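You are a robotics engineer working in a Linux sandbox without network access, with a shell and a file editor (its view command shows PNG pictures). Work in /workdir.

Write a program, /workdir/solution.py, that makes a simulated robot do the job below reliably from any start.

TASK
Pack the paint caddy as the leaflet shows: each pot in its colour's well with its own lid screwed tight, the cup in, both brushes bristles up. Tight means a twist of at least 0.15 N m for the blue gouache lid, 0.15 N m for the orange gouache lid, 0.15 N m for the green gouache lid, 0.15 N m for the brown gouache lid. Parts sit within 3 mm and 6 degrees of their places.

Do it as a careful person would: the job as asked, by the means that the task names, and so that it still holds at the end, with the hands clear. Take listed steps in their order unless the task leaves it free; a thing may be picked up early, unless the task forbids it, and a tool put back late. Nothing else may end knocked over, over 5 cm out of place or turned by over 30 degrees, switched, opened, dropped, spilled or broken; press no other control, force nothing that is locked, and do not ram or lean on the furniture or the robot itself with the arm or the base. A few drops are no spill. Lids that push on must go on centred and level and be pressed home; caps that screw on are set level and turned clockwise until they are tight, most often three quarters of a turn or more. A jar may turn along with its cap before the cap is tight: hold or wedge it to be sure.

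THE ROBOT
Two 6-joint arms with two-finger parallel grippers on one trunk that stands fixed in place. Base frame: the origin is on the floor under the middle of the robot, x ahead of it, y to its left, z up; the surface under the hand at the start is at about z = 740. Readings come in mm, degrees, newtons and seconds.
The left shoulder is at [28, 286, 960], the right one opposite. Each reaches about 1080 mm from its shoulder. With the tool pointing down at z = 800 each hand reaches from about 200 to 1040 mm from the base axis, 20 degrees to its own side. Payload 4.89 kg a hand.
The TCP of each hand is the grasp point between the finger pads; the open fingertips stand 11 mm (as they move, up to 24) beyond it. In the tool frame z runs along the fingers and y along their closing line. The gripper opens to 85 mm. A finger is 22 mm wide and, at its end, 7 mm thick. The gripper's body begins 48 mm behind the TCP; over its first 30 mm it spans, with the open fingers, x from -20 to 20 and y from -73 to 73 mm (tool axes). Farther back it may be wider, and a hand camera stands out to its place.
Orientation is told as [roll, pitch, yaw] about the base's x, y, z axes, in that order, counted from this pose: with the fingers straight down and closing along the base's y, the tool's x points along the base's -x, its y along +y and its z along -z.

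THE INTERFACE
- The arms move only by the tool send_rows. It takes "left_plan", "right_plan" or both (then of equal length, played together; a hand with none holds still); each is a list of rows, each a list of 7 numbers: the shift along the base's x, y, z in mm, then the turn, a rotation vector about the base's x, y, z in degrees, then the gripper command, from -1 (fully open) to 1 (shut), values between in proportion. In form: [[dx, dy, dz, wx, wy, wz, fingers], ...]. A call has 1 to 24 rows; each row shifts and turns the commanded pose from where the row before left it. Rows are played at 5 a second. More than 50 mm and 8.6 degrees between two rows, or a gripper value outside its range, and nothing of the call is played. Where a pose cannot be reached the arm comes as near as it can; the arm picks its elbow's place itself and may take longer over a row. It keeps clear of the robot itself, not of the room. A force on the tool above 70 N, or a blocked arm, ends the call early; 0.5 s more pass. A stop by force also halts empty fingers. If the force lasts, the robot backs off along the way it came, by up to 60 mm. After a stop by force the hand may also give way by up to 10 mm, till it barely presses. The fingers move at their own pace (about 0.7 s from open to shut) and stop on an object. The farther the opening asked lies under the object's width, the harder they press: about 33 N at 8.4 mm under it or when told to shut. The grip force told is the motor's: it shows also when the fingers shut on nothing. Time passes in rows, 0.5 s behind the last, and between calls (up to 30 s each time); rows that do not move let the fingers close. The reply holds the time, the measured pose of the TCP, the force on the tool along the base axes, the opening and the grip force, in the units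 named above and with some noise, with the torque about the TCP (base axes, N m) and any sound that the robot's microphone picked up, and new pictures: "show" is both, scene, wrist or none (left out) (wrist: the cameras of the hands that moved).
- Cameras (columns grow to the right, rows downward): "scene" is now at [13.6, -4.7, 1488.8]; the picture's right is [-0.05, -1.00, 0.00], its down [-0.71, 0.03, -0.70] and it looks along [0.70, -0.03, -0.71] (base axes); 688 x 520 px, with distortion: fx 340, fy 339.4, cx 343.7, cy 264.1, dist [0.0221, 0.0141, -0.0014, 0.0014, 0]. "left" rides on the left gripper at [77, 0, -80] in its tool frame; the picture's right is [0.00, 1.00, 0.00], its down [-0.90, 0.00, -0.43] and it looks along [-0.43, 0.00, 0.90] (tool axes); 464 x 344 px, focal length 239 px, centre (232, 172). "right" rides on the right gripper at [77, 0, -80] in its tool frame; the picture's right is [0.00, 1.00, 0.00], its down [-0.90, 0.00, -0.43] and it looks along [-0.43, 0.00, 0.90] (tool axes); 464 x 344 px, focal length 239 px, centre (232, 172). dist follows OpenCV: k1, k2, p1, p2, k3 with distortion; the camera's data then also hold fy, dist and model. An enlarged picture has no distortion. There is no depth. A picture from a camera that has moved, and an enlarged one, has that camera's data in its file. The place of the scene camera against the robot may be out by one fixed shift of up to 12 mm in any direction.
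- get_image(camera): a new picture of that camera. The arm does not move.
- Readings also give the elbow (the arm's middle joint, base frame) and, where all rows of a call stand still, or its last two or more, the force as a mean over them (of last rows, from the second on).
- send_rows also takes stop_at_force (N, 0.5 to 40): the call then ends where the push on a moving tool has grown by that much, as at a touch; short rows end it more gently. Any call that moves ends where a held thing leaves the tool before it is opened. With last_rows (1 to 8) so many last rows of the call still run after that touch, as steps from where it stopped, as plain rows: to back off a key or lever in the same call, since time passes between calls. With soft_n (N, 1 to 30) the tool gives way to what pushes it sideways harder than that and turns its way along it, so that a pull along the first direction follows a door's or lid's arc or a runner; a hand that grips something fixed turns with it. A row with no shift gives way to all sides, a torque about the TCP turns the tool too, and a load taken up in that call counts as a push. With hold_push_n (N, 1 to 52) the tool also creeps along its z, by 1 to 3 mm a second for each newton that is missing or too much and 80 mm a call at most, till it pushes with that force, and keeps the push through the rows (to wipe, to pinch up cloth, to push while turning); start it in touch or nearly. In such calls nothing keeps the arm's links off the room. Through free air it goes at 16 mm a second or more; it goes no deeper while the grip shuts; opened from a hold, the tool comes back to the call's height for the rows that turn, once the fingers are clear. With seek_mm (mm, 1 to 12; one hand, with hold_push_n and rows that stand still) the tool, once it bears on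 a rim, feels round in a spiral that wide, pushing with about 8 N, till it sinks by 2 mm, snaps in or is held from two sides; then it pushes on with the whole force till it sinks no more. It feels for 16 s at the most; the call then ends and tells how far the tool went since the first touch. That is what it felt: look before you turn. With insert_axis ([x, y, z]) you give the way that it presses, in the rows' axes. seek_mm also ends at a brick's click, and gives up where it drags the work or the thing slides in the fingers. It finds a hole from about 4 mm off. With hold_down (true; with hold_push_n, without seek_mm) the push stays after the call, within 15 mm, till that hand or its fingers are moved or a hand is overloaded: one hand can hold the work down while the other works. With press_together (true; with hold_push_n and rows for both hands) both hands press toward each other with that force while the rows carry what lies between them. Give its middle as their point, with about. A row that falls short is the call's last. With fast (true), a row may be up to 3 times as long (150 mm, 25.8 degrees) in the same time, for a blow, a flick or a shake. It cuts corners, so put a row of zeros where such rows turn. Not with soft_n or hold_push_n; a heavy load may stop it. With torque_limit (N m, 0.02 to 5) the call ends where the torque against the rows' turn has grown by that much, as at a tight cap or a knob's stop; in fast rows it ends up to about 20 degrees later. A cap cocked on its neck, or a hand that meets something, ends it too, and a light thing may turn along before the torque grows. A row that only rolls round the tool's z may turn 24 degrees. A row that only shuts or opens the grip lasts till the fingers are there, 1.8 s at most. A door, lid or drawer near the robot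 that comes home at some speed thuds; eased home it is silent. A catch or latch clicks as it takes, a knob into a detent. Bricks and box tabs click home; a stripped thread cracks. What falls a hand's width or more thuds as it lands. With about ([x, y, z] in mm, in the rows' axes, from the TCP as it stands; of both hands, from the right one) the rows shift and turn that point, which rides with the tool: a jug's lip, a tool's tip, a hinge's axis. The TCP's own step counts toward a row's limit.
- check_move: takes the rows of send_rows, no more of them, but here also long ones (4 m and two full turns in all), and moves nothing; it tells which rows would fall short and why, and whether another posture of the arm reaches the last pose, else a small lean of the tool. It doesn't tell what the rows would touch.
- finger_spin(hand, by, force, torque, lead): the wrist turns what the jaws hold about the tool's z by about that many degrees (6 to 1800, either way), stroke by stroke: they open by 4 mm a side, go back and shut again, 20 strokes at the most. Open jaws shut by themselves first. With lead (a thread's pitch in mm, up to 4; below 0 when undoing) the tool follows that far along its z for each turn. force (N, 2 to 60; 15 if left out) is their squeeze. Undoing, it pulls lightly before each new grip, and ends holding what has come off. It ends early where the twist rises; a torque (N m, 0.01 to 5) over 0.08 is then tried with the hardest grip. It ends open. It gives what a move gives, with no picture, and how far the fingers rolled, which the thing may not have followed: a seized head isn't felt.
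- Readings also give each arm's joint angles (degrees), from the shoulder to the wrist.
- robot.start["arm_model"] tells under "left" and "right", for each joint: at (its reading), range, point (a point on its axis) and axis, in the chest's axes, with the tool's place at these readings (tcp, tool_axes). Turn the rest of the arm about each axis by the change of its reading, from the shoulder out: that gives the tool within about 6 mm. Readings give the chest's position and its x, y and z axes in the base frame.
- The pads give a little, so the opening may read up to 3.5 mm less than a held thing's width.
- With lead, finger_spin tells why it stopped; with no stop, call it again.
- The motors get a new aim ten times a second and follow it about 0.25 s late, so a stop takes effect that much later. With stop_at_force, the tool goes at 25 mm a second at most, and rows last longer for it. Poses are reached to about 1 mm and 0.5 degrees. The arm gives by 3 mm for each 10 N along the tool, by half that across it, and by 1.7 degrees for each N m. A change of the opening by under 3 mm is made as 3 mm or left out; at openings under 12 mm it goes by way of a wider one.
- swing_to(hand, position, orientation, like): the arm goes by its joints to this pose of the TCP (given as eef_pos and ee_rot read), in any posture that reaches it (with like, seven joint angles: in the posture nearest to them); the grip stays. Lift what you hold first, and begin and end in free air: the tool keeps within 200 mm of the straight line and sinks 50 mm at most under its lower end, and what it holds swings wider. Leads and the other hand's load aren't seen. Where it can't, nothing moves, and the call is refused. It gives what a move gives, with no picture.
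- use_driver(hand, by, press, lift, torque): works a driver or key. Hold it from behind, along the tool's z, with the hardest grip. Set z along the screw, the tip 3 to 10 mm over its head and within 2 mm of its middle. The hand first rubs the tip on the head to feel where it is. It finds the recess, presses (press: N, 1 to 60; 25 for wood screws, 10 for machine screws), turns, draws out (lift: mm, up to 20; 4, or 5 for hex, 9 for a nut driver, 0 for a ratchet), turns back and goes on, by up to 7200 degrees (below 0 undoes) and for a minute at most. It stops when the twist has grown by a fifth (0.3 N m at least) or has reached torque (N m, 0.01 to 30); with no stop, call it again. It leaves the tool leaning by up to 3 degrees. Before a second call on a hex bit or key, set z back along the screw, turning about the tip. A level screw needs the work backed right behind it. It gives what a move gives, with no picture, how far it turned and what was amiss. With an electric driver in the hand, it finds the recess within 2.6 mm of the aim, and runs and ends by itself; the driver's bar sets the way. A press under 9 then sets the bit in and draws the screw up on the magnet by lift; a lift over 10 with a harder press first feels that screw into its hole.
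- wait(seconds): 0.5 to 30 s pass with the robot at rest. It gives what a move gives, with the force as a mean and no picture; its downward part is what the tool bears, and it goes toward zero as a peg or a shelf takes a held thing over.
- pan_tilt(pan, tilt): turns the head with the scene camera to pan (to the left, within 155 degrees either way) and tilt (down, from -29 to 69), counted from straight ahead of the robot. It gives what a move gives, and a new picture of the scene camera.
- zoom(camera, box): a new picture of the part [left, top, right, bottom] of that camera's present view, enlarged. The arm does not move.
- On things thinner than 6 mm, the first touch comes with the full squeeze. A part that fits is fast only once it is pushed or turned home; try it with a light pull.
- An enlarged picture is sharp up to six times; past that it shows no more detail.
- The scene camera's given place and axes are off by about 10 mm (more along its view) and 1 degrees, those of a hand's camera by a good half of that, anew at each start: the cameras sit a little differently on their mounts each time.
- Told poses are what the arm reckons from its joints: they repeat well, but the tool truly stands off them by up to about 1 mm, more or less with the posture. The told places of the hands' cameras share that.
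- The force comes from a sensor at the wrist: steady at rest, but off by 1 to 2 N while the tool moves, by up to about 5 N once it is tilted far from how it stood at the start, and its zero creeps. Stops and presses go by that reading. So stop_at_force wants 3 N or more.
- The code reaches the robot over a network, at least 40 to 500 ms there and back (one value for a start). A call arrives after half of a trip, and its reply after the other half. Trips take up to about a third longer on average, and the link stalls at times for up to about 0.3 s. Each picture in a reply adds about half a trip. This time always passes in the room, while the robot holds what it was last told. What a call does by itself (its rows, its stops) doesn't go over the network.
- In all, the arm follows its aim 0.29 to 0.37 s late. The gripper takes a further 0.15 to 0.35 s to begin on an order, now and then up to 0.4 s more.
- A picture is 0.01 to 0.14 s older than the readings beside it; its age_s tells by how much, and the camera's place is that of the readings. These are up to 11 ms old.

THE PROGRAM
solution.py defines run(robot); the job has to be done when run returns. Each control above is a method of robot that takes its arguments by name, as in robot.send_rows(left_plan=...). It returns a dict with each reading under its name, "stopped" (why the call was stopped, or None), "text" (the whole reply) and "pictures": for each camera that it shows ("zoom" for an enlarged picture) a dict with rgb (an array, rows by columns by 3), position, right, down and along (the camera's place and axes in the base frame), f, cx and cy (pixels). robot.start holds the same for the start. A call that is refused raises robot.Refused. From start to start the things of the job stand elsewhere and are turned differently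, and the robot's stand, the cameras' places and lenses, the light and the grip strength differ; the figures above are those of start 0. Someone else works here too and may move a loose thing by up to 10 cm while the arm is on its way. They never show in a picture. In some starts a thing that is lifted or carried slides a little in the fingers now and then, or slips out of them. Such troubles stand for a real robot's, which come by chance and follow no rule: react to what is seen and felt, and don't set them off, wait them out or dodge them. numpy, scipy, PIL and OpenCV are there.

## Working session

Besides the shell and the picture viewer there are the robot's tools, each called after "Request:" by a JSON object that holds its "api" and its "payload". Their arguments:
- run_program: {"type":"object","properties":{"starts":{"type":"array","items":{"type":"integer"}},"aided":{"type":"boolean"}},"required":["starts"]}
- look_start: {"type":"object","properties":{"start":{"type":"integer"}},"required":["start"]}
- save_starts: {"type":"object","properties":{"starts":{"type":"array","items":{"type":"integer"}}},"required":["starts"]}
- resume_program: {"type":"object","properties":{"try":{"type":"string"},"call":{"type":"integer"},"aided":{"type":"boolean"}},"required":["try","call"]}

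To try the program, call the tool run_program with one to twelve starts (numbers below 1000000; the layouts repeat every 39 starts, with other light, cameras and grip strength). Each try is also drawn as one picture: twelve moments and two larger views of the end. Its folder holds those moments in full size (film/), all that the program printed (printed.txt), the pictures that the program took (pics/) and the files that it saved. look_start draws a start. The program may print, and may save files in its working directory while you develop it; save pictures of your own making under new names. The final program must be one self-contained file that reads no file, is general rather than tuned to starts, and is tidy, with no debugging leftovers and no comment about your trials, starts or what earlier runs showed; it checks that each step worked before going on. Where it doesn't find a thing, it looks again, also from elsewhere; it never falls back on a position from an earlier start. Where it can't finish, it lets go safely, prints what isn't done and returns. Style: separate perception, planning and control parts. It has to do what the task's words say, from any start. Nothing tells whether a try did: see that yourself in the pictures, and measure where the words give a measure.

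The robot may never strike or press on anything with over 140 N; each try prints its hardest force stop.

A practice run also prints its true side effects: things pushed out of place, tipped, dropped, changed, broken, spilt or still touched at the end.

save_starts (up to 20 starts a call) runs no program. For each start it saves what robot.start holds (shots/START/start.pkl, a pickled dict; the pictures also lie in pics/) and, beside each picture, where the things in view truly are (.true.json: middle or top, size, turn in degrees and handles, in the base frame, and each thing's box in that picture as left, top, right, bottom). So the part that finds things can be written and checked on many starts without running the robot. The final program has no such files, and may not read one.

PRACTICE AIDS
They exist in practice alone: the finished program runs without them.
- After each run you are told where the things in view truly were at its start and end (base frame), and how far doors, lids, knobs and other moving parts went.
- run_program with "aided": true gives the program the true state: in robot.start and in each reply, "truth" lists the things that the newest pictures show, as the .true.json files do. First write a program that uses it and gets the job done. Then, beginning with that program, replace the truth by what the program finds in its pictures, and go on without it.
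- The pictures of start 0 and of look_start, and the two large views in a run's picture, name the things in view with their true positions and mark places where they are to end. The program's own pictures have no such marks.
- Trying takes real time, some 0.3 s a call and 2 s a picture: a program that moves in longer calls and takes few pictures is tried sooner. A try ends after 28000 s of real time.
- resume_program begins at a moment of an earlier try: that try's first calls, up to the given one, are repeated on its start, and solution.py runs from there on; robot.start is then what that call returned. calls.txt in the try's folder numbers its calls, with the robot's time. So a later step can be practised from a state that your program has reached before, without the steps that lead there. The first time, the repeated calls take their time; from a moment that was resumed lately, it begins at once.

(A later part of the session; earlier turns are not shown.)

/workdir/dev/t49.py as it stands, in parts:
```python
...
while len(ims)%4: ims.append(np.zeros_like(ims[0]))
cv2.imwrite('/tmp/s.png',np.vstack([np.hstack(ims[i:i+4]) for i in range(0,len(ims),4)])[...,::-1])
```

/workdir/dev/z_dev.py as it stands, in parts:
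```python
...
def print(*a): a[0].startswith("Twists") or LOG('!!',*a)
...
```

Request:
{"api": "run_program", "payload": {"starts": [429,430,431,432,433,434,435,437,440,441], "aided": false}}

```text
start 429: the program ran to its end; ended at 899 s after 366 calls; force stops 0; side effects: none; picture: runs/034_start429/film.png
truly, at the start (base frame, mm): wooden paint caddy middle [773.0, -76.0, 758.0], turned -88.0 degrees; blue gouache pot middle [622.0, 118.0, 765.0], turned 51.0 degrees; orange gouache pot middle [935.0, 47.0, 765.0], turned -99.0 degrees; green gouache pot middle [877.0, 119.0, 777.0], turned 4.0 degrees; brown gouache pot middle [866.0, 230.0, 777.0], turned -20.0 degrees; white brush cup middle [714.0, 274.0, 775.0], turned -91.0 degrees; thick stencil brush middle [863.0, -265.0, 770.0], turned -90.0 degrees; thin stencil brush middle [863.0, -325.0, 768.0], turned -90.0 degrees; blue gouache lid middle [732.0, -306.0, 758.0], turned 126.0 degrees; orange gouache lid middle [874.0, -404.0, 758.0], turned 44.0 degrees; green gouache lid middle [575.0, -25.0, 746.0], turned 82.0 degrees; brown gouache lid middle [596.0, -380.0, 746.0], turned -61.0 degrees; lid ware board middle [825.0, -360.0, 753.0], turned -90.0 degrees; paint pot ware board middle [825.0, 210.0, 746.0], turned -90.0 degrees
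truly, at the end (base frame, mm): wooden paint caddy middle [774.0, -76.0, 758.0], turned -88.0 degrees; blue gouache pot middle [732.0, 1.0, 771.0], turned 21.0 degrees; orange gouache pot middle [737.0, -77.0, 771.0], turned -147.0 degrees; green gouache pot middle [738.0, -154.0, 771.0], turned -34.0 degrees; brown gouache pot middle [812.0, 3.0, 771.0], turned -53.0 degrees; white brush cup middle [813.0, -75.0, 769.0], turned -136.0 degrees; thick stencil brush middle [815.0, -135.0, 804.0], turned -75.0 degrees; thin stencil brush middle [816.0, -175.0, 804.0], turned -46.0 degrees; blue gouache lid middle [732.0, 1.0, 793.0], turned -58.0 degrees; orange gouache lid middle [737.0, -77.0, 793.0], turned -149.0 degrees; green gouache lid middle [738.0, -154.0, 793.0], turned -131.0 degrees; brown gouache lid middle [812.0, 3.0, 793.0], turned 136.0 degrees
The caddy is packed.
Twists (N m): brown lid 0.28, blue lid 0.28, orange lid 0.28, green lid 0.28

start 430: the program ran to its end; ended at 776 s after 396 calls; force stops 0; side effects: none; picture: runs/034_start430/film.png
truly, at the start (base frame, mm): wooden paint caddy middle [809.0, -85.0, 758.0], turned -90.0 degrees; blue gouache pot middle [994.0, -62.0, 765.0], turned 126.0 degrees; orange gouache pot middle [829.0, 285.0, 777.0], turned -147.0 degrees; green gouache pot middle [842.0, 149.0, 777.0], turned 81.0 degrees; brown gouache pot middle [690.0, 80.0, 765.0], turned -80.0 degrees; white brush cup middle [956.0, 111.0, 775.0], turned 48.0 degrees; thick stencil brush middle [913.0, -265.0, 770.0], turned -90.0 degrees; thin stencil brush middle [913.0, -325.0, 768.0], turned -90.0 degrees; blue gouache lid middle [692.0, -493.0, 746.0], turned 38.0 degrees; orange gouache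 lid middle [593.0, -262.0, 746.0], turned -12.0 degrees; green gouache lid middle [860.0, -485.0, 758.0], turned 82.0 degrees; brown gouache lid middle [784.0, -373.0, 758.0], turned 121.0 degrees; paint pot ware board middle [875.0, 210.0, 746.0], turned -90.0 degrees
truly, at the end (base frame, mm): wooden paint caddy middle [810.0, -85.0, 758.0], turned -90.0 degrees; blue gouache pot middle [771.0, -5.0, 771.0], turned 108.0 degrees; orange gouache pot middle [771.0, -84.0, 771.0], turned 85.0 degrees; green gouache pot middle [771.0, -161.0, 771.0], turned -2.0 degrees; brown gouache pot middle [850.0, -7.0, 771.0], turned -108.0 degrees; white brush cup middle [849.0, -85.0, 769.0], turned 19.0 degrees; thick stencil brush middle [848.0, -145.0, 804.0], turned -75.0 degrees; thin stencil brush middle [847.0, -185.0, 804.0], turned -61.0 degrees; blue gouache lid middle [771.0, -5.0, 793.0], turned -157.0 degrees; orange gouache lid middle [771.0, -84.0, 793.0], turned 92.0 degrees; green gouache lid middle [771.0, -161.0, 793.0], turned -114.0 degrees; brown gouache lid middle [850.0, -7.0, 793.0], turned -37.0 degrees
Trouble: the fingers met something on their way to the brown lid
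The caddy is packed.
Twists (N m): brown lid 0.28, blue lid 0.28, orange lid 0.28, green lid 0.28

start 431: the program ran to its end; ended at 891 s after 452 calls; force stops 0; side effects: none; picture: runs/034_start431/film.png
truly, at the start (base frame, mm): wooden paint caddy middle [875.0, -75.0, 758.0], turned -90.0 degrees; blue gouache pot middle [699.0, 289.0, 761.0], turned 87.0 degrees; orange gouache pot middle [854.0, 292.0, 777.0], turned -25.0 degrees; green gouache pot middle [731.0, 151.0, 765.0], turned 149.0 degrees; brown gouache pot middle [957.0, 217.0, 777.0], turned -177.0 degrees; white brush cup middle [999.0, -72.0, 763.0], turned -52.0 degrees; thick stencil brush middle [963.0, -265.0, 770.0], turned -90.0 degrees; thin stencil brush middle [963.0, -325.0, 768.0], turned -90.0 degrees; blue gouache lid middle [700.0, -133.0, 746.0], turned -55.0 degrees; orange gouache lid middle [767.0, -346.0, 758.0], turned -180.0 degrees; green gouache lid middle [685.0, -371.0, 746.0], turned -127.0 degrees; brown gouache lid middle [1002.0, -174.0, 746.0], turned 23.0 degrees; paint pot ware board middle [913.0, 210.0, 746.0], turned -90.0 degrees; lid ware board middle [925.0, -360.0, 753.0], turned -90.0 degrees
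truly, at the end (base frame, mm): wooden paint caddy middle [876.0, -74.0, 758.0], turned -90.0 degrees; blue gouache pot middle [838.0, 4.0, 771.0], turned -149.0 degrees; orange gouache pot middle [838.0, -73.0, 771.0], turned -93.0 degrees; green gouache pot middle [838.0, -153.0, 771.0], turned 166.0 degrees; brown gouache pot middle [915.0, 2.0, 771.0], turned 124.0 degrees; white brush cup middle [915.0, -76.0, 769.0], turned 22.0 degrees; thick stencil brush middle [915.0, -135.0, 804.0], turned -73.0 degrees; thin stencil brush middle [914.0, -174.0, 804.0], turned -61.0 degrees; blue gouache lid middle [838.0, 4.0, 793.0], turned 128.0 degrees; orange gouache lid middle [838.0, -73.0, 793.0], turned -3.0 degrees; green gouache lid middle [838.0, -153.0, 793.0], turned 61.0 degrees; brown gouache lid middle [915.0, 2.0, 793.0], turned 144.0 degrees
Trouble: the fingers missed the green lid
The caddy is packed.
Twists (N m): brown lid 0.27, blue lid 0.28, orange lid 0.28, green lid 0.28

start 432: the program ran to its end; ended at 826 s after 402 calls; force stops 0; side effects: none; picture: runs/034_start432/film.png
truly, at the start (base frame, mm): wooden paint caddy middle [793.0, -85.0, 758.0], turned -91.0 degrees; blue gouache pot middle [612.0, 48.0, 765.0], turned -81.0 degrees; orange gouache pot middle [861.0, 239.0, 777.0], turned -92.0 degrees; green gouache pot middle [896.0, 33.0, 761.0], turned 179.0 degrees; brown gouache pot middle [674.0, 302.0, 777.0], turned 38.0 degrees; white brush cup middle [942.0, -109.0, 763.0], turned 52.0 degrees; thick stencil brush middle [863.0, -265.0, 770.0], turned -90.0 degrees; thin stencil brush middle [863.0, -325.0, 768.0], turned -90.0 degrees; blue gouache lid middle [608.0, -112.0, 746.0],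 turned 70.0 degrees; orange gouache lid middle [874.0, -375.0, 758.0], turned 2.0 degrees; green gouache lid middle [884.0, -458.0, 758.0], turned 16.0 degrees; brown gouache lid middle [936.0, -187.0, 746.0], turned -41.0 degrees; paint pot ware board middle [819.0, 224.0, 746.0], turned -89.0 degrees; lid ware board middle [825.0, -360.0, 753.0], turned -90.0 degrees
truly, at the end (base frame, mm): wooden paint caddy middle [794.0, -85.0, 758.0], turned -91.0 degrees; blue gouache pot middle [757.0, -5.0, 771.0], turned -132.0 degrees; orange gouache pot middle [755.0, -82.0, 771.0], turned -148.0 degrees; green gouache pot middle [754.0, -162.0, 771.0], turned -115.0 degrees; brown gouache pot middle [834.0, -7.0, 771.0], turned -21.0 degrees; white brush cup middle [833.0, -85.0, 769.0], turned 83.0 degrees; thick stencil brush middle [831.0, -146.0, 804.0], turned -75.0 degrees; thin stencil brush middle [831.0, -185.0, 804.0], turned -47.0 degrees; blue gouache lid middle [757.0, -5.0, 793.0], turned -146.0 degrees; orange gouache lid middle [755.0, -82.0, 793.0], turned -93.0 degrees; green gouache lid middle [754.0, -162.0, 793.0], turned -142.0 degrees; brown gouache lid middle [834.0, -7.0, 793.0], turned 58.0 degrees
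The caddy is packed.
Twists (N m): brown lid 0.28, blue lid 0.28, orange lid 0.28, green lid 0.28

start 433: the program ran to its end; ended at 881 s after 369 calls; force stops 0; side effects: none; picture: runs/034_start433/film.png
truly, at the start (base frame, mm): wooden paint caddy middle [775.0, -75.0, 758.0], turned -90.0 degrees; blue gouache pot middle [684.0, 154.0, 777.0], turned 70.0 degrees; orange gouache pot middle [673.0, 304.0, 777.0], turned 89.0 degrees; green gouache pot middle [847.0, 84.0, 777.0], turned -175.0 degrees; brown gouache pot middle [856.0, 236.0, 777.0], turned -96.0 degrees; white brush cup middle [900.0, -79.0, 763.0], turned 71.0 degrees; thick stencil brush middle [863.0, -265.0, 770.0], turned -90.0 degrees; thin stencil brush middle [863.0, -325.0, 768.0], turned -90.0 degrees; blue gouache lid middle [561.0, -537.0, 746.0], turned 68.0 degrees; orange gouache lid middle [877.0, -391.0, 758.0], turned -109.0 degrees; green gouache lid middle [564.0, -323.0, 746.0], turned -79.0 degrees; brown gouache lid middle [569.0, -452.0, 746.0], turned 105.0 degrees; paint pot ware board middle [825.0, 210.0, 746.0], turned -90.0 degrees; lid ware board middle [825.0, -360.0, 753.0], turned -90.0 degrees
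truly, at the end (base frame, mm): wooden paint caddy middle [776.0, -74.0, 758.0], turned -90.0 degrees; blue gouache pot middle [736.0, 5.0, 771.0], turned 36.0 degrees; orange gouache pot middle [737.0, -73.0, 771.0], turned 22.0 degrees; green gouache pot middle [737.0, -151.0, 771.0], turned 133.0 degrees; brown gouache pot middle [815.0, 4.0, 771.0], turned -113.0 degrees; white brush cup middle [815.0, -74.0, 769.0], turned 101.0 degrees; thick stencil brush middle [814.0, -134.0, 804.0], turned -75.0 degrees; thin stencil brush middle [814.0, -174.0, 804.0], turned -45.0 degrees; blue gouache lid middle [736.0, 5.0, 793.0], turned -98.0 degrees; orange gouache lid middle [737.0, -73.0, 793.0], turned 40.0 degrees; green gouache lid middle [737.0, -151.0, 793.0], turned 95.0 degrees; brown gouache lid middle [815.0, 4.0, 793.0], turned -75.0 degrees
The caddy is packed.
Twists (N m): brown lid 0.28, blue lid 0.28, orange lid 0.28, green lid 0.28

start 434: the program ran to its end; ended at 932 s after 444 calls; force stops 0; side effects: none; picture: runs/034_start434/film.png
truly, at the start (base frame, mm): wooden paint caddy middle [789.0, -77.0, 758.0], turned -96.0 degrees; blue gouache pot middle [767.0, 304.0, 777.0], turned 143.0 degrees; orange gouache pot middle [588.0, 69.0, 761.0], turned 91.0 degrees; green gouache pot middle [791.0, 132.0, 777.0], turned -85.0 degrees; brown gouache pot middle [618.0, 207.0, 765.0], turned -39.0 degrees; white brush cup middle [863.0, 178.0, 775.0], turned 75.0 degrees; thick stencil brush middle [863.0, -265.0, 770.0], turned -90.0 degrees; thin stencil brush middle [863.0, -325.0, 768.0], turned -90.0 degrees; blue gouache lid middle [863.0, -424.0, 758.0], turned 94.0 degrees; orange gouache lid middle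 [815.0, -506.0, 755.0], turned -147.0 degrees; green gouache lid middle [521.0, -317.0, 746.0], turned -76.0 degrees; brown gouache lid middle [738.0, -460.0, 758.0], turned 120.0 degrees; lid ware board middle [825.0, -360.0, 753.0], turned -90.0 degrees; paint pot ware board middle [807.0, 205.0, 746.0], turned -90.0 degrees
truly, at the end (base frame, mm): wooden paint caddy middle [790.0, -76.0, 758.0], turned -97.0 degrees; blue gouache pot middle [759.0, 6.0, 771.0], turned 108.0 degrees; orange gouache pot middle [752.0, -73.0, 771.0], turned -27.0 degrees; green gouache pot middle [742.0, -149.0, 771.0], turned -136.0 degrees; brown gouache pot middle [839.0, -3.0, 771.0], turned -52.0 degrees; white brush cup middle [829.0, -81.0, 769.0], turned 30.0 degrees; thick stencil brush middle [821.0, -140.0, 804.0], turned -70.0 degrees; thin stencil brush middle [817.0, -180.0, 804.0], turned -45.0 degrees; blue gouache lid middle [759.0, 6.0, 793.0], turned -71.0 degrees; orange gouache lid middle [752.0, -73.0, 793.0], turned 90.0 degrees; green gouache lid middle [742.0, -149.0, 793.0], turned 104.0 degrees; brown gouache lid middle [839.0, -3.0, 793.0], turned -39.0 degrees
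Trouble: the left hand did not arrive (stopped in row 6 (left hand): the held thing left the tool; the commanded pose is now the measured one)
Trouble: the right hand did not arrive (stopped in row 4 (right hand): the held thing left the tool; the commanded pose is now the measured one)
The caddy is packed.
Twists (N m): brown lid 0.28, blue lid 0.28, orange lid 0.28, green lid 0.28

start 435: the program ran to its end; ended at 812 s after 412 calls; force stops 0; side effects: none; picture: runs/034_start435/film.png
truly, at the start (base frame, mm): wooden paint caddy middle [824.0, -81.0, 758.0], turned -89.0 degrees; blue gouache pot middle [854.0, 142.0, 777.0], turned 59.0 degrees; orange gouache pot middle [930.0, 279.0, 777.0], turned 100.0 degrees; green gouache pot middle [689.0, -49.0, 765.0], turned 125.0 degrees; brown gouache pot middle [662.0, -148.0, 765.0], turned -162.0 degrees; white brush cup middle [682.0, 129.0, 763.0], turned -139.0 degrees; thick stencil brush middle [900.0, -277.0, 770.0], turned -91.0 degrees; thin stencil brush middle [899.0, -337.0, 768.0], turned -91.0 degrees; blue gouache lid middle [870.0, -474.0, 758.0], turned -94.0 degrees; orange gouache lid middle [714.0, -500.0, 756.0], turned -7.0 degrees; green gouache lid middle [775.0, -248.0, 758.0], turned -10.0 degrees; brown gouache lid middle [889.0, -385.0, 758.0], turned -155.0 degrees; lid ware board middle [861.0, -372.0, 753.0], turned -91.0 degrees
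truly, at the end (base frame, mm): wooden paint caddy middle [824.0, -81.0, 758.0], turned -89.0 degrees; blue gouache pot middle [784.0, -2.0, 771.0], turned 26.0 degrees; orange gouache pot middle [787.0, -80.0, 771.0], turned 35.0 degrees; green gouache pot middle [786.0, -160.0, 771.0], turned 114.0 degrees; brown gouache pot middle [862.0, -2.0, 771.0], turned -176.0 degrees; white brush cup middle [863.0, -80.0, 769.0], turned -124.0 degrees; thick stencil brush middle [863.0, -140.0, 804.0], turned -82.0 degrees; thin stencil brush middle [863.0, -180.0, 804.0], turned -46.0 degrees; blue gouache lid middle [784.0, -2.0, 793.0], turned 86.0 degrees; orange gouache lid middle [787.0, -80.0, 793.0], turned -134.0 degrees; green gouache lid middle [786.0, -160.0, 793.0], turned 85.0 degrees; brown gouache lid middle [862.0, -2.0, 793.0], turned 45.0 degrees
Trouble: the fingers missed the brown lid
Trouble: the green lid may not be where it seemed to be
The caddy is packed.
Twists (N m): brown lid 0.28, blue lid 0.28, orange lid 0.28, green lid 0.28

start 437: the program ran to its end; ended at 909 s after 432 calls; force stops 0; side effects: none; picture: runs/034_start437/film.png
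truly, at the start (base frame, mm): wooden paint caddy middle [836.0, -78.0, 758.0], turned -90.0 degrees; blue gouache pot middle [964.0, -1.0, 765.0], turned -141.0 degrees; orange gouache pot middle [924.0, 253.0, 777.0], turned -45.0 degrees; green gouache pot middle [702.0, -108.0, 765.0], turned -128.0 degrees; brown gouache pot middle [759.0, 139.0, 777.0], turned 71.0 degrees; white brush cup middle [981.0, 158.0, 775.0], turned -143.0 degrees; thick stencil brush middle [913.0, -265.0, 770.0], turned -90.0 degrees; thin stencil brush middle [913.0, -325.0, 768.0], turned -90.0 degrees; blue gouache lid middle [710.0, -338.0, 757.0], turned -89.0 degrees; orange gouache lid middle [775.0, -301.0, 758.0], turned -176.0 degrees; green gouache lid middle [564.0, -428.0, 746.0], turned -35.0 degrees; brown gouache lid middle [611.0, -129.0, 746.0], turned -94.0 degrees; paint pot ware board middle [866.0, 232.0, 746.0], turned -94.0 degrees; lid ware board middle [875.0, -360.0, 753.0], turned -90.0 degrees
truly, at the end (base frame, mm): wooden paint caddy middle [837.0, -78.0, 758.0], turned -90.0 degrees; blue gouache pot middle [799.0, 1.0, 771.0], turned -166.0 degrees; orange gouache pot middle [799.0, -78.0, 771.0], turned -150.0 degrees; green gouache pot middle [798.0, -154.0, 771.0], turned -134.0 degrees; brown gouache pot middle [878.0, 1.0, 771.0], turned 21.0 degrees; white brush cup middle [876.0, -78.0, 769.0], turned -174.0 degrees; thick stencil brush middle [876.0, -137.0, 804.0], turned -74.0 degrees; thin stencil brush middle [875.0, -178.0, 804.0], turned -60.0 degrees; blue gouache lid middle [799.0, 1.0, 793.0], turned 134.0 degrees; orange gouache lid middle [799.0, -78.0, 793.0], turned -36.0 degrees; green gouache lid middle [798.0, -154.0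, 793.0], turned 161.0 degrees; brown gouache lid middle [878.0, 1.0, 793.0], turned 57.0 degrees
Trouble: the fingers missed the green lid
The caddy is packed.
Twists (N m): brown lid 0.25, blue lid 0.28, orange lid 0.28, green lid 0.28

start 440: the program ran to its end; ended at 747 s after 372 calls; force stops 0; side effects: none; picture: runs/034_start440/film.png
truly, at the start (base frame, mm): wooden paint caddy middle [663.0, -66.0, 758.0], turned -91.0 degrees; blue gouache pot middle [518.0, 116.0, 765.0], turned 151.0 degrees; orange gouache pot middle [713.0, 121.0, 777.0], turned -49.0 degrees; green gouache pot middle [782.0, 268.0, 777.0], turned 17.0 degrees; brown gouache pot middle [589.0, 283.0, 777.0], turned 36.0 degrees; white brush cup middle [832.0, 15.0, 762.0], turned 2.0 degrees; thick stencil brush middle [763.0, -265.0, 770.0], turned -90.0 degrees; thin stencil brush middle [763.0, -325.0, 768.0], turned -90.0 degrees; blue gouache lid middle [794.0, -378.0, 758.0], turned 44.0 degrees; orange gouache lid middle [836.0, -137.0, 746.0], turned 97.0 degrees; green gouache lid middle [841.0, -32.0, 746.0], turned 59.0 degrees; brown gouache lid middle [640.0, -575.0, 746.0], turned -4.0 degrees; paint pot ware board middle [725.0, 210.0, 746.0], turned -90.0 degrees; lid ware board middle [725.0, -360.0, 753.0], turned -90.0 degrees
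truly, at the end (base frame, mm): wooden paint caddy middle [664.0, -65.0, 758.0], turned -91.0 degrees; blue gouache pot middle [627.0, 13.0, 771.0], turned 94.0 degrees; orange gouache pot middle [626.0, -64.0, 771.0], turned -104.0 degrees; green gouache pot middle [626.0, -142.0, 771.0], turned -54.0 degrees; brown gouache pot middle [705.0, 13.0, 771.0], turned -11.0 degrees; white brush cup middle [703.0, -65.0, 769.0], turned -149.0 degrees; thick stencil brush middle [703.0, -126.0, 804.0], turned -59.0 degrees; thin stencil brush middle [701.0, -166.0, 804.0], turned -29.0 degrees; blue gouache lid middle [627.0, 13.0, 793.0], turned -84.0 degrees; orange gouache lid middle [626.0, -64.0, 793.0], turned -103.0 degrees; green gouache lid middle [626.0, -142.0, 793.0], turned 142.0 degrees; brown gouache lid middle [705.0, 13.0, 793.0], turned -105.0 degrees
The caddy is packed.
Twists (N m): brown lid 0.28, blue lid 0.28, orange lid 0.28, green lid 0.28

start 441: the program ran to its end; ended at 765 s after 370 calls; force stops 0; side effects: none; picture: runs/034_start441/film.png
truly, at the start (base frame, mm): wooden paint caddy middle [757.0, -69.0, 758.0], turned -89.0 degrees; blue gouache pot middle [959.0, 185.0, 777.0], turned 41.0 degrees; orange gouache pot middle [760.0, 189.0, 777.0], turned -9.0 degrees; green gouache pot middle [642.0, 168.0, 765.0], turned -125.0 degrees; brown gouache pot middle [901.0, -162.0, 765.0], turned 133.0 degrees; white brush cup middle [898.0, -27.0, 763.0], turned -16.0 degrees; thick stencil brush middle [863.0, -265.0, 770.0], turned -90.0 degrees; thin stencil brush middle [863.0, -325.0, 768.0], turned -90.0 degrees; blue gouache lid middle [573.0, -367.0, 746.0], turned 176.0 degrees; orange gouache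 lid middle [708.0, -482.0, 758.0], turned 91.0 degrees; green gouache lid middle [650.0, -459.0, 754.0], turned -176.0 degrees; brown gouache lid middle [905.0, -378.0, 758.0], turned -62.0 degrees; lid ware board middle [825.0, -360.0, 753.0], turned -90.0 degrees; paint pot ware board middle [825.0, 210.0, 746.0], turned -90.0 degrees
truly, at the end (base frame, mm): wooden paint caddy middle [758.0, -68.0, 758.0], turned -89.0 degrees; blue gouache pot middle [717.0, 10.0, 771.0], turned 29.0 degrees; orange gouache pot middle [719.0, -68.0, 771.0], turned -54.0 degrees; green gouache pot middle [722.0, -147.0, 771.0], turned -167.0 degrees; brown gouache pot middle [796.0, 11.0, 771.0], turned 116.0 degrees; white brush cup middle [797.0, -68.0, 769.0], turned 14.0 degrees; thick stencil brush middle [798.0, -127.0, 804.0], turned -76.0 degrees; thin stencil brush middle [799.0, -168.0, 804.0], turned -44.0 degrees; blue gouache lid middle [717.0, 10.0, 793.0], turned 34.0 degrees; orange gouache lid middle [719.0, -68.0, 793.0], turned -86.0 degrees; green gouache lid middle [722.0, -147.0, 793.0], turned 105.0 degrees; brown gouache lid middle [796.0, 11.0, 793.0], turned 158.0 degrees
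The caddy is packed.
Twists (N m): brown lid 0.28, blue lid 0.28, orange lid 0.28, green lid 0.28
```

```bash
cd /workdir; cp solution.py dev/v2_clean.txt; ls runs/034_start431 runs/034_start431/film; head -5 runs/034_start431/calls.txt; cat dev/t30.py; cat dev/lg2.py
```

```text
runs/034_start431:
calls.txt
film
film.png
pics
printed.txt
solution.py

runs/034_start431/film:
00_0s.png
01_43s.png
02_72s.png
03_114s.png
04_165s.png
05_209s.png
06_292s.png
07_364s.png
08_506s.png
09_695s.png
10_772s.png
11_891s.png
1 2.7 s send_rows
2 4.8 s send_rows
3 5.9 s pan_tilt
4 6.0 s zoom
5 6.1 s zoom
import pickle,sys,glob,re,numpy as np
for r in sys.argv[1:]:
  for d in sorted(glob.glob('/workdir/runs/%s*'%r)):
    S=[pickle.loads(s) for s in pickle.load(open(d+'/views.pkl','rb'))]
    L=open(d+'/log.txt').read(); f=re.search(r'picked \w+ pot w \S+ f (\d+)',L)
    out=[]
    for c in('brown','blue','orange','green'):
        rel=[(s['T'][c+' lid']['yaw']-s['T'][c+' pot']['yaw'],s['T'][c+' pot']['yaw']) for s in S if s['tag']=='is_at' and s['thing']['name']==c+' lid']
        if rel: out.append('%s %.0f (pot %.0f)'%(c[:2],360+(rel[0][0]-rel[-1][0])%360,(rel[0][1]-rel[-1][1]+20)%360-20))
    print(d.split('/')[-1],'grip',f and f[1],*out)
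"""one line per drop: what came of it"""
import sys,glob,re
for r in sys.argv[1:]:
  for d in sorted(glob.glob('/workdir/runs/%s*'%r)):
    L=open(d+'/log.txt').read().split('\n'); print('==',d.split('/')[-1],L[-2][:70]); out=[]; prev=None
    for l in L:
        l=re.sub(' +',' ',l.strip()); n=l.split(' ')[0]; x=None
        if 'DROP' in l: x='\n'+n+' DROP '+l.split('DROP ')[1]
        elif 'left the tool' in l and '!!' in l: x='\n'+n+' REAL DROP'
        elif '!!' in l and 'injected' not in l and 'packed' not in l: x=n+' '+l.split('!! ')[1].replace('Trouble: ','!').replace('the ','')[:45]
        elif 'examine' in l:
            v=re.findall(r'\[([-\d. ]+)\]',l); nm=l.split('examine ')[1].split(' [')[0].replace(' None','')
            if v: v=[float(a) for a in v[0].split()]; x='ex %s e%.0f t%.0f/%.0f'%(nm,max(map(abs,v[:3])),v[3],v[-1])
            else: x='ex %s None'%nm
        elif 'insert False' in l: x=n+' insertFalse'
        elif 'STOP' in l and 'left the tool' not in l: x=n+' '+l[l.index('STOP'):][:70]
        elif 'Error' in l: x=l
        if x and x==prev: out[-1]+='+'
        elif x: out.append(x)
        prev=x or prev
    print(' | '.join(out))
```

View /workdir/runs/034_start434/film.png

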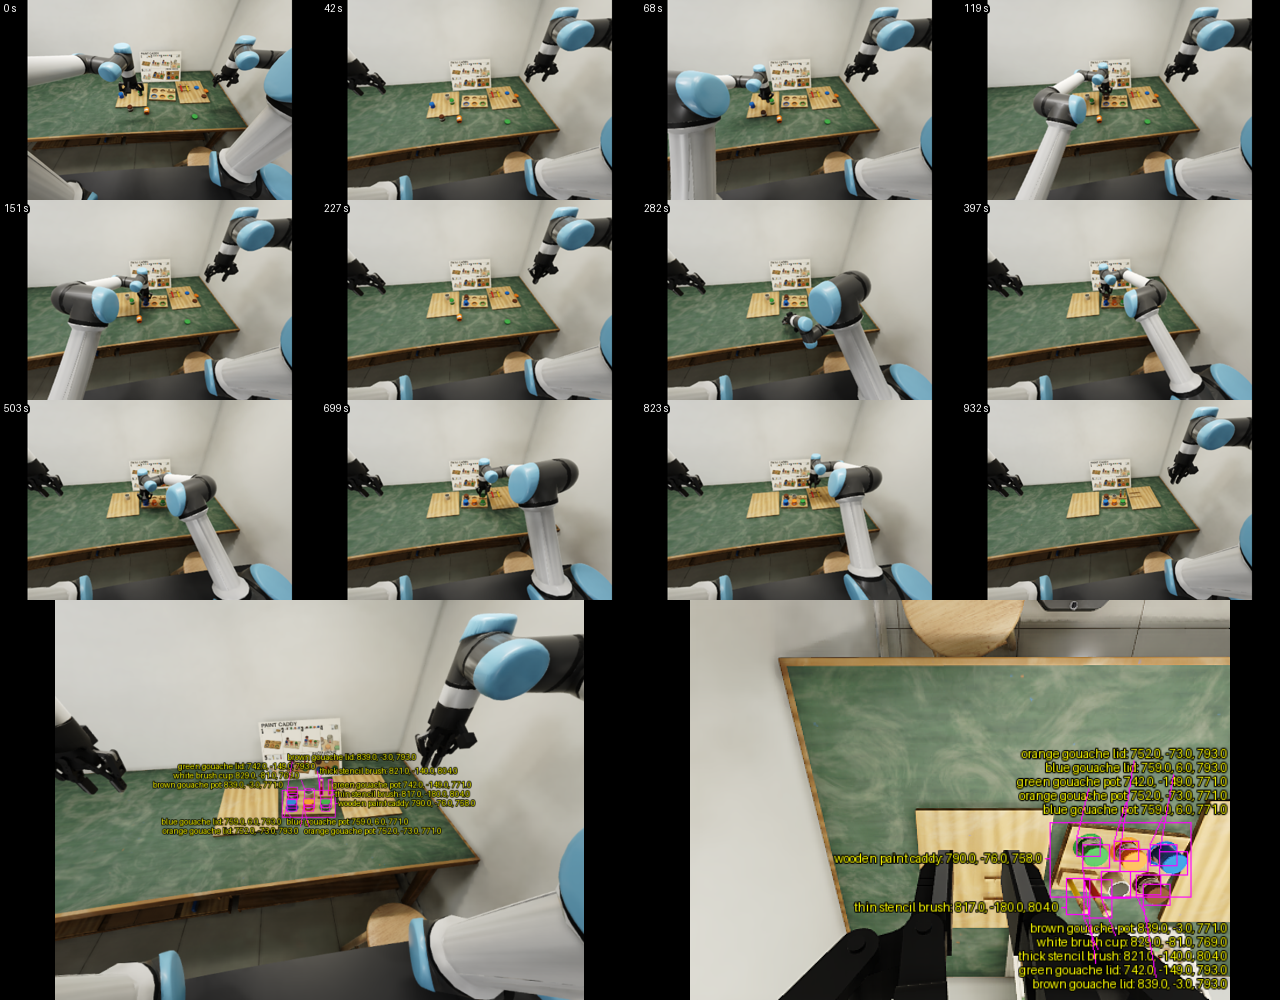

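```bash
cd /workdir; for s in 430 431 435 437; do echo == $s; cat runs/034_start$s/printed.txt; ls runs/034_start$s/pics | wc -l; done; ls runs/034_start431/pics | head -20; awk '{printf "%s:%s ", $1, substr($4,1,2)}' runs/034_start431/calls.txt; cat dev/z_dev.py
```

```text
== 430
Trouble: the fingers met something on their way to the brown lid
The caddy is packed.
Twists (N m): brown lid 0.28, blue lid 0.28, orange lid 0.28, green lid 0.28
244
== 431
Trouble: the fingers missed the green lid
The caddy is packed.
Twists (N m): brown lid 0.27, blue lid 0.28, orange lid 0.28, green lid 0.28
252
== 435
Trouble: the fingers missed the brown lid
Trouble: the green lid may not be where it seemed to be
The caddy is packed.
Twists (N m): brown lid 0.28, blue lid 0.28, orange lid 0.28, green lid 0.28
258
== 437
Trouble: the fingers missed the green lid
The caddy is packed.
Twists (N m): brown lid 0.25, blue lid 0.28, orange lid 0.28, green lid 0.28
246
000_left.json
000_left.png
000_right.json
000_right.png
000_scene.json
000_scene.png
003_scene.json
003_scene.png
004_zoom.json
004_zoom.png
005_zoom.json
005_zoom.png
006_zoom.json
006_zoom.png
007_zoom.json
007_zoom.png
008_zoom.json
008_zoom.png
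009_zoom.json
009_zoom.png
1:se 2:se 3:pa 4:zo 5:zo 6:zo 7:zo 8:zo 9:zo 10:zo 11:zo 12:se 13:ge 14:se 15:ge 16:se 17:ge 18:se 19:se 20:ge 21:se 22:ge 23:se 24:ge 25:se 26:zo 27:zo 28:zo 29:zo 30:zo 31:zo 32:zo 33:zo 34:zo 35:zo 36:zo 37:zo 38:zo 39:zo 40:zo 41:se 42:zo 43:se 44:se 45:se 46:se 47:se 48:ge 49:se 50:se 51:se 52:se 53:se 54:zo 55:se 56:zo 57:zo 58:zo 59:zo 60:se 61:ge 62:se 63:se 64:ge 65:se 66:se 67:se 68:zo 69:se 70:se 71:se 72:se 73:se 74:se 75:ge 76:se 77:se 78:se 79:se 80:se 81:zo 82:se 83:se 84:se 85:se 86:se 87:ge 88:se 89:se 90:se 91:se 92:zo 93:se 94:zo 95:zo 96:zo 97:se 98:zo 99:se 100:se 101:se 102:se 103:se 104:ge 105:se 106:se 107:se 108:se 109:zo 110:se 111:zo 112:zo 113:zo 114:se 115:zo 116:se 117:se 118:se 119:se 120:se 121:ge 122:se 123:se 124:se 125:se 126:zo 127:se 128:zo 129:zo 130:zo 131:se 132:zo 133:se 134:se 135:se 136:se 137:se 138:ge 139:se 140:se 141:se 142:se 143:zo 144:se 145:zo 146:se 147:se 148:se 149:se 150:se 151:se 152:se 153:se 154:se 155:se 156:se 157:se 158:se 159:se 160:se 161:se 162:se 163:se 164:se 165:se 166:se 167:se 168:se 169:se 170:se 171:se 172:se 173:se 174:se 175:se 176:se 177:se 178:se 179:se 180:se 181:se 182:se 183:se 184:se 185:se 186:se 187:se 188:se 189:se 190:se 191:se 192:se 193:se 194:se 195:se 196:se 197:se 198:se 199:se 200:se 201:se 202:se 203:se 204:se 205:se 206:se 207:se 208:se 209:se 210:se 211:se 212:se 213:se 214:se 215:se 216:se 217:se 218:zo 219:zo 220:zo 221:se 222:zo 223:se 224:se 225:se 226:se 227:se 228:ge 229:se 230:se 231:se 232:se 233:zo 234:se 235:zo 236:se 237:se 238:se 239:se 240:se 241:se 242:se 243:se 244:se 245:se 246:se 247:se 248:se 249:se 250:se 251:se 252:se 253:se 254:se 255:se 256:se 257:se 258:se 259:se 260:se 261:se 262:zo 263:zo 264:zo 265:se 266:zo 267:se 268:se 269:se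 270:se 271:se 272:ge 273:se 274:se 275:se 276:se 277:zo 278:se 279:zo 280:se 281:se 282:se 283:se 284:se 285:se 286:se 287:se 288:se 289:se 290:se 291:se 292:se 293:se 294:se 295:se 296:se 297:se 298:se 299:se 300:se 301:se 302:se 303:se 304:se 305:se 306:zo 307:zo 308:zo 309:se 310:zo 311:se 312:se 313:se 314:wa 315:se 316:se 317:se 318:zo 319:zo 320:zo 321:zo 322:zo 323:zo 324:se 325:ge 326:se 327:se 328:ge 329:se 330:zo 331:se 332:se 333:se 334:se 335:se 336:ge 337:se 338:se 339:se 340:se 341:zo 342:se 343:zo 344:se 345:se 346:se 347:se 348:se 349:se 350:se 351:se 352:se 353:se 354:se 355:se 356:se 357:se 358:se 359:se 360:se 361:se 362:se 363:se 364:se 365:se 366:se 367:se 368:se 369:se 370:zo 371:zo 372:zo 373:se 374:zo 375:se 376:se 377:se 378:se 379:se 380:ge 381:se 382:se 383:se 384:se 385:zo 386:se 387:zo 388:zo 389:zo 390:se 391:zo 392:se 393:se 394:se 395:se 396:se 397:ge 398:se 399:se 400:se 401:se 402:se 403:zo 404:se 405:se 406:se 407:se 408:se 409:ge 410:se 411:se 412:se 413:se 414:zo 415:se 416:zo 417:zo 418:zo 419:se 420:zo 421:se 422:se 423:se 424:se 425:se 426:ge 427:se 428:se 429:se 430:se 431:se 432:zo 433:se 434:se 435:se 436:se 437:se 438:ge 439:se 440:se 441:se 442:se 443:zo 444:se 445:zo 446:zo 447:zo 448:zo 449:zo 450:zo 451:zo 452:zo 

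import pickle, time, traceback
def _tn(n): return n.replace(' gouache','').replace(' stencil','').replace('white brush ','')
class Tap:
    def __init__(s,r): s.r=r; s.T={}; s.clock=0; s.verbose=False; s.note(r.start)
    def note(s,rep):
        s.T.update({_tn(t['name']):t for t in rep.get('truth') or []}); s.clock=rep.get('clock',s.clock)
    def __getattr__(s,k):
        f=getattr(s.r,k)
        if not callable(f) or k=='Refused': return f
        def g(**a):
            rep=f(**a); s.note(rep); s.last=rep; s.n=s.__dict__.get('n',0)+1
            if rep.get('stopped') and 'stop_at_force' not in a and 'torque_limit' not in a: LOG('   STOP',rep['stopped'][:120])
            if 'seek_mm' in a: LOG('   seek:',[l for l in rep['text'].split('\n') if 'felt' in l or 'seek' in l or 'sank' in l][:2] or rep['text'][:200])
            for l in rep.get('text','').split('\n'):
                if any(w in l for w in('thud','crack','heard','sound')): LOG('   SOUND',l[:100])
            return rep
        return g
TAP=None; LINES=[]; SHOTS=[]
def LOG(*a):
    LINES.append('%4d %4.0f '%(TAP.__dict__.get('n',0),TAP.clock)+' '.join(np.array2string(np.round(x,1),separator=' ',suppress_small=True) if isinstance(x,np.ndarray) else '%.2f'%x if isinstance(x,float) else str(x) for x in a))
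def err(t):
    if t is None: return 'None'
    q=TAP.T.get(t.name)
    return np.append(t.centre-q['centre'],[t.tilt,q['tilt']]) if q else np.append(t.centre,t.tilt)
def hook(cls,name,after):
    f=getattr(cls,name)
    def g(self,*a,**k):
        r=f(self,*a,**k); after(self,r,*a,**k); return r
    setattr(cls,name,g)
def plain(o):
    if isinstance(o,Camera): return {'__c':'Camera','name':o.name,'error':o.error,'gains':o.gains}
    if isinstance(o,Thing): return {'__c':'Thing','name':o.name,'centre':o.centre.copy(),'axis':o.axis.copy()}
    if isinstance(o,View): return {'__c':'View',**{k:plain(v) for k,v in o.__dict__.items() if k not in('tone','maps')}}
    if isinstance(o,(World,Box,HandState)): return {'__c':type(o).__name__,**{k:plain(v) for k,v in o.__dict__.items()}}
    if isinstance(o,dict): return {k:plain(v) for k,v in o.items()}
    if isinstance(o,(list,tuple)): return [plain(v) for v in o]
    return o
def keep(tag,self,view,**k):
    SHOTS.append(pickle.dumps(plain(dict(tag=tag,n=TAP.n,view=view,world=self.world,T=TAP.T,**k))))
_last=[None]; _score=[0]; _refine=refine
def refine(*a,**k):
    r=_refine(*a,**k); _score[0]=r[0]; return r
hook(Eyes,'close_up',lambda s,r,*a:_last.__setitem__(0,r))
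hook(Sight,'closer_look',lambda s,r,arm,t:(LOG('look',t.name,arm.side[0],err(r)),keep('look',s,_last[0],thing=t,seen=r)))
hook(Sight,'is_at',lambda s,r,t,arm=None:(LOG('is_at',t.name,arm.side[0] if arm else 's',err(r),'score %.2f'%_score[0]),keep('is_at',s,_last[0],thing=t,seen=r)))
hook(Sight,'held',lambda s,r,v,tool,load:(LOG('held',err(r),'slip',np.append(r.centre-load.moved(tool).centre,angle_between(r.axis,load.moved(tool).axis)) if r else ''),keep('held',s,v,thing=load.moved(tool),seen=r)))
hook(Sight,'examine',lambda s,r,views,n,p:(LOG('examine',n,err(r)),[keep('examine',s,v,name=n,point=p,thing=r,seen=r) for v in views]))
hook(Sight,'socket',lambda s,r,v,n:LOG('socket',r.centre-s.world.place(n).centre if r else None))
hook(Sight,'survey',lambda s,r,names,tiles:names and LOG('survey',names if len(names)<9 else 'all','missing',[n for n in names if n not in s.world.things],*[(n,err(t).round(0).tolist()) for n,t in s.world.things.items() if n in names and (n not in TAP.T or np.abs(err(t)[:3]).max()>3.5)]))
hook(Arm,'pick',lambda s,r,t,g,o:LOG('picked',t.name,'w %.1f f %.0f lean %.0f'%(s.opening,s.read('finger_force'),180-angle_between(s.load.axis,UP))))
hook(Arm,'lower',lambda s,r,f,a:LOG('lower short %.1f'%r,'F',s.force-s.idle_force))
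hook(Arm,'insert',lambda s,r,f,d,**k:LOG('insert',r,(s.pose-f)[:3,3]))
hook(Arm,'twist',lambda s,r,c,sw,p,t,pace:LOG('twist %.0f/%.0f push %.0f'%(r[0],sw,p),'torque' in r[1],r[1][-70:-40] if 'torque' not in r[1] else '','z %.1f'%s.pose[2,3],s.force-s.idle_force,'T %.2f'%s.read('wrist_torque')[2]))
hook(Job,'calibrate',lambda s,r:LOG('caddy',s.world.caddy[:2,3],yaw_of(s.world.caddy)))
_print=print
def print(*a): a[0].startswith("Twists") or LOG('!!',*a)
_run=run
def run(robot):
    global TAP
    TAP=Tap(robot)
    try: _run(TAP)
    except Exception: LOG(traceback.format_exc()[-400:]); _print(LINES[-1][-150:])
    finally:
        open('log.txt','w').write('\n'.join(LINES)+'\n'); pickle.dump(SHOTS,open('views.pkl','wb'))
        _print(sum('!! T' in l for l in LINES),'troubles;',LINES[-1][-80:],'clock %.0f calls %d'%(TAP.clock,TAP.n))
```

```bash
cd /workdir; for s in 430 431 435 437; do echo == $s; grep -n wait runs/034_start$s/calls.txt; done
cat > /tmp/m.py <<'EOF'
import sys,glob,re,cv2,numpy as np
ims=[]
for a in sys.argv[1:]:
    run,ns=a.split(':')
    for n in ns.split(','):
        f=glob.glob('/workdir/runs/%s/pics/%03d_*.png'%(run,int(n)))
        if not f: continue
        im=cv2.imread(f[0]); s=min(400/im.shape[1],300/im.shape[0]); im=cv2.resize(im,None,fx=s,fy=s,interpolation=cv2.INTER_AREA)
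        c=np.zeros((300,400,3),np.uint8); c[:im.shape[0],:im.shape[1]]=im; cv2.putText(c,run[-3:]+':'+n,(4,16),0,.55,(0,0,255),2); ims.append(c)
while len(ims)%4: ims.append(np.zeros((300,400,3),np.uint8))
cv2.imwrite('/tmp/s.png',np.vstack([np.hstack(ims[i:i+4]) for i in range(0,len(ims),4)]))
EOF
cp /tmp/m.py dev/pm.py; for s in 431; do ls runs/034_start$s/pics/*.png | sed 's/.*\///; s/.png//' | tr '\n' ' '; done
```

```text
== 430
== 431
314:314 625.3 s wait
== 435
111:111 178.4 s wait
== 437
293:293 623.9 s wait
000_left 000_right 000_scene 003_scene 004_zoom 005_zoom 006_zoom 007_zoom 008_zoom 009_zoom 010_zoom 011_zoom 014_left 016_left 018_left 022_right 025_right 027_right 030_zoom 031_zoom 032_zoom 033_zoom 034_zoom 035_zoom 036_zoom 037_zoom 038_zoom 039_zoom 040_zoom 041_zoom 043_zoom 044_zoom 045_zoom 048_zoom 055_left 063_zoom 066_zoom 067_zoom 068_zoom 069_zoom 072_left 076_left 082_zoom 091_right 098_zoom 106_right 112_zoom 114_zoom 115_zoom 116_zoom 119_zoom 126_left 132_zoom 134_zoom 135_zoom 136_zoom 139_zoom 146_right 151_zoom 154_zoom 155_zoom 156_zoom 158_zoom 165_right 171_zoom 173_zoom 255_zoom 256_zoom 257_zoom 259_zoom 265_left 271_zoom 273_zoom 303_zoom 304_zoom 305_zoom 307_zoom 313_right 319_zoom 321_zoom 350_zoom 351_zoom 352_zoom 354_zoom 363_zoom 364_zoom 365_zoom 366_zoom 367_zoom 368_zoom 370_right 373_right 375_zoom 382_right 387_zoom 389_zoom 418_zoom 419_zoom 420_zoom 422_zoom 428_right 434_zoom 436_zoom 437_zoom 438_zoom 440_zoom 446_right 452_zoom 459_right 464_zoom 466_zoom 467_zoom 468_zoom 470_zoom 476_right 483_zoom 489_right 494_zoom 496_zoom 497_zoom 498_zoom 499_zoom 500_zoom 501_zoom 502_zoom 503_zoom 
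```

```bash
cd /workdir; cat > /tmp/idx.py <<'EOF'
import sys,glob,re
for run in sys.argv[1:]:
    calls=[l.split() for l in open('/workdir/runs/%s/calls.txt'%run)]
    pc=[int(c[0]) for c in calls if c[3] in('zoom','get_image','pan_tilt')]
    pics=sorted(glob.glob('/workdir/runs/%s/pics/*.png'%run))[3:]
    print(run,len(pc),len(pics),' '.join('%d=%s'%(c,p.split('/')[-1][:5]) for c,p in zip(pc,pics)))
EOF
cp /tmp/idx.py dev/idx.py; python3 /tmp/idx.py 034_start435 034_start437 034_start430
```

```text
034_start435 126 126 3=003_s 4=004_z 5=005_z 6=006_z 7=007_z 8=008_z 9=009_z 10=010_z 11=011_z 13=014_l 15=016_l 17=019_l 20=023_r 22=025_r 24=028_r 26=030_z 27=031_z 28=032_z 29=033_z 30=035_z 31=036_z 32=037_z 33=038_z 34=039_z 35=040_z 36=041_z 37=043_z 39=046_z 45=053_r 50=060_z 52=062_z 53=063_z 54=064_z 56=067_z 62=074_l 67=081_z 69=083_z 70=084_z 71=085_z 73=088_z 79=095_l 84=101_z 86=104_z 87=105_z 88=106_z 90=108_z 96=115_r 101=121_z 103=124_z 104=125_z 105=126_z 107=128_z 115=137_z 116=138_z 117=139_z 118=140_z 119=141_z 120=142_z 122=145_r 125=149_r 127=152_z 133=159_r 138=164_z 140=167_z 167=198_z 168=199_z 169=200_z 171=203_z 177=209_r 182=215_z 184=217_z 217=254_z 218=255_z 219=256_z 220=257_z 222=259_r 225=262_r 227=265_z 233=271_r 238=276_z 240=279_z 267=308_z 268=309_z 269=310_z 271=312_z 277=319_r 282=324_z 284=326_z 286=328_z 287=329_z 288=330_z 289=331_z 290=332_z 292=335_r 295=338_r 297=340_z 330=375_z 331=376_z 332=377_z 334=380_z 340=386_r 345=391_z 347=393_z 348=394_z 349=395_z 351=397_z 357=404_r 363=410_z 369=416_r 374=422_z 376=424_z 377=425_z 378=426_z 380=428_z 386=434_r 392=440_z 398=447_r 403=452_z 405=454_z 406=455_z 407=456_z 408=457_z 409=458_z 410=459_z 411=460_z 412=461_z
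034_start437 120 120 3=004_s 4=005_z 5=006_z 6=007_z 7=008_z 8=009_z 9=010_z 10=011_z 11=012_z 13=015_l 15=017_l 17=020_l 20=024_r 22=027_r 24=029_r 26=032_z 27=033_z 28=034_z 29=035_z 30=036_z 31=037_z 32=038_z 33=039_z 34=040_z 35=041_z 36=043_z 37=044_z 38=045_z 39=046_z 41=049_z 47=056_r 52=063_z 54=065_z 55=066_z 56=068_z 58=071_z 64=078_r 70=086_z 72=089_z 73=090_z 74=091_z 76=093_z 82=101_l 87=107_z 89=110_z 90=111_z 91=112_z 93=114_z 99=121_r 104=127_z 106=130_z 107=131_z 108=132_z 110=134_z 116=141_r 121=147_z 123=149_z 185=220_z 186=221_z 187=222_z 188=223_z 190=226_r 193=229_r 195=232_z 201=238_r 206=244_z 208=246_z 235=276_z 236=277_z 237=278_z 239=280_z 245=286_r 250=292_z 252=294_z 285=330_z 286=331_z 287=332_z 289=334_z 297=342_z 298=343_z 299=344_z 300=345_z 301=346_z 302=347_z 305=351_r 308=354_r 310=356_z 316=362_r 321=368_z 323=370_z 350=399_z 351=400_z 352=401_z 354=403_z 360=409_l 365=414_z 367=417_z 368=418_z 369=419_z 371=421_z 377=427_r 383=433_z 389=440_r 394=445_z 396=447_z 397=448_z 398=449_z 400=451_z 406=457_r 412=464_z 418=470_r 423=475_z 425=477_z 426=478_z 427=479_z 428=480_z 429=481_z 430=482_z 431=483_z 432=484_z
034_start430 119 119 3=003_s 4=004_z 5=005_z 6=006_z 7=007_z 8=008_z 9=009_z 10=010_z 11=011_z 13=014_l 15=016_l 17=019_l 20=023_r 22=026_r 24=028_r 26=031_z 27=032_z 28=033_z 29=034_z 30=035_z 31=036_z 32=037_z 33=038_z 34=039_z 35=040_z 36=041_z 37=042_z 38=044_z 39=045_z 40=046_z 41=047_z 43=050_z 49=057_r 54=064_z 56=066_z 57=067_z 58=068_z 60=072_z 66=079_r 72=087_z 74=090_z 75=091_z 76=092_z 78=094_z 84=102_l 89=108_z 91=111_z 92=112_z 93=113_z 95=115_z 101=122_l 106=128_z 108=131_z 109=132_z 110=133_z 112=135_z 117=141_z 118=142_z 119=143_z 120=144_z 121=145_z 122=146_z 124=149_r 127=152_r 129=155_z 135=162_r 140=167_z 142=170_z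 169=201_z 170=202_z 171=203_z 173=206_z 179=212_r 184=218_z 186=220_z 213=251_z 214=252_z 215=253_z 217=255_z 223=261_r 228=267_z 230=269_z 263=305_z 264=306_z 265=307_z 267=309_z 273=316_r 278=321_z 280=323_z 313=359_z 314=360_z 315=361_z 317=363_z 323=369_l 328=374_z 330=377_z 331=378_z 332=379_z 334=381_z 340=387_r 346=393_z 352=400_r 357=405_z 359=407_z 360=408_z 361=409_z 363=411_z 369=417_r 376=425_z 382=431_r 387=436_z 389=438_z 390=439_z 391=440_z 392=441_z 393=442_z 394=443_z 395=444_z 396=445_z
```

```bash
cd /workdir; python3 dev/pm.py 034_start430:132,135,142,155 034_start431:351,354,364,375 034_start435:125,128,138,152 034_start437:331,334,343,356
```

```text
(no output)
```

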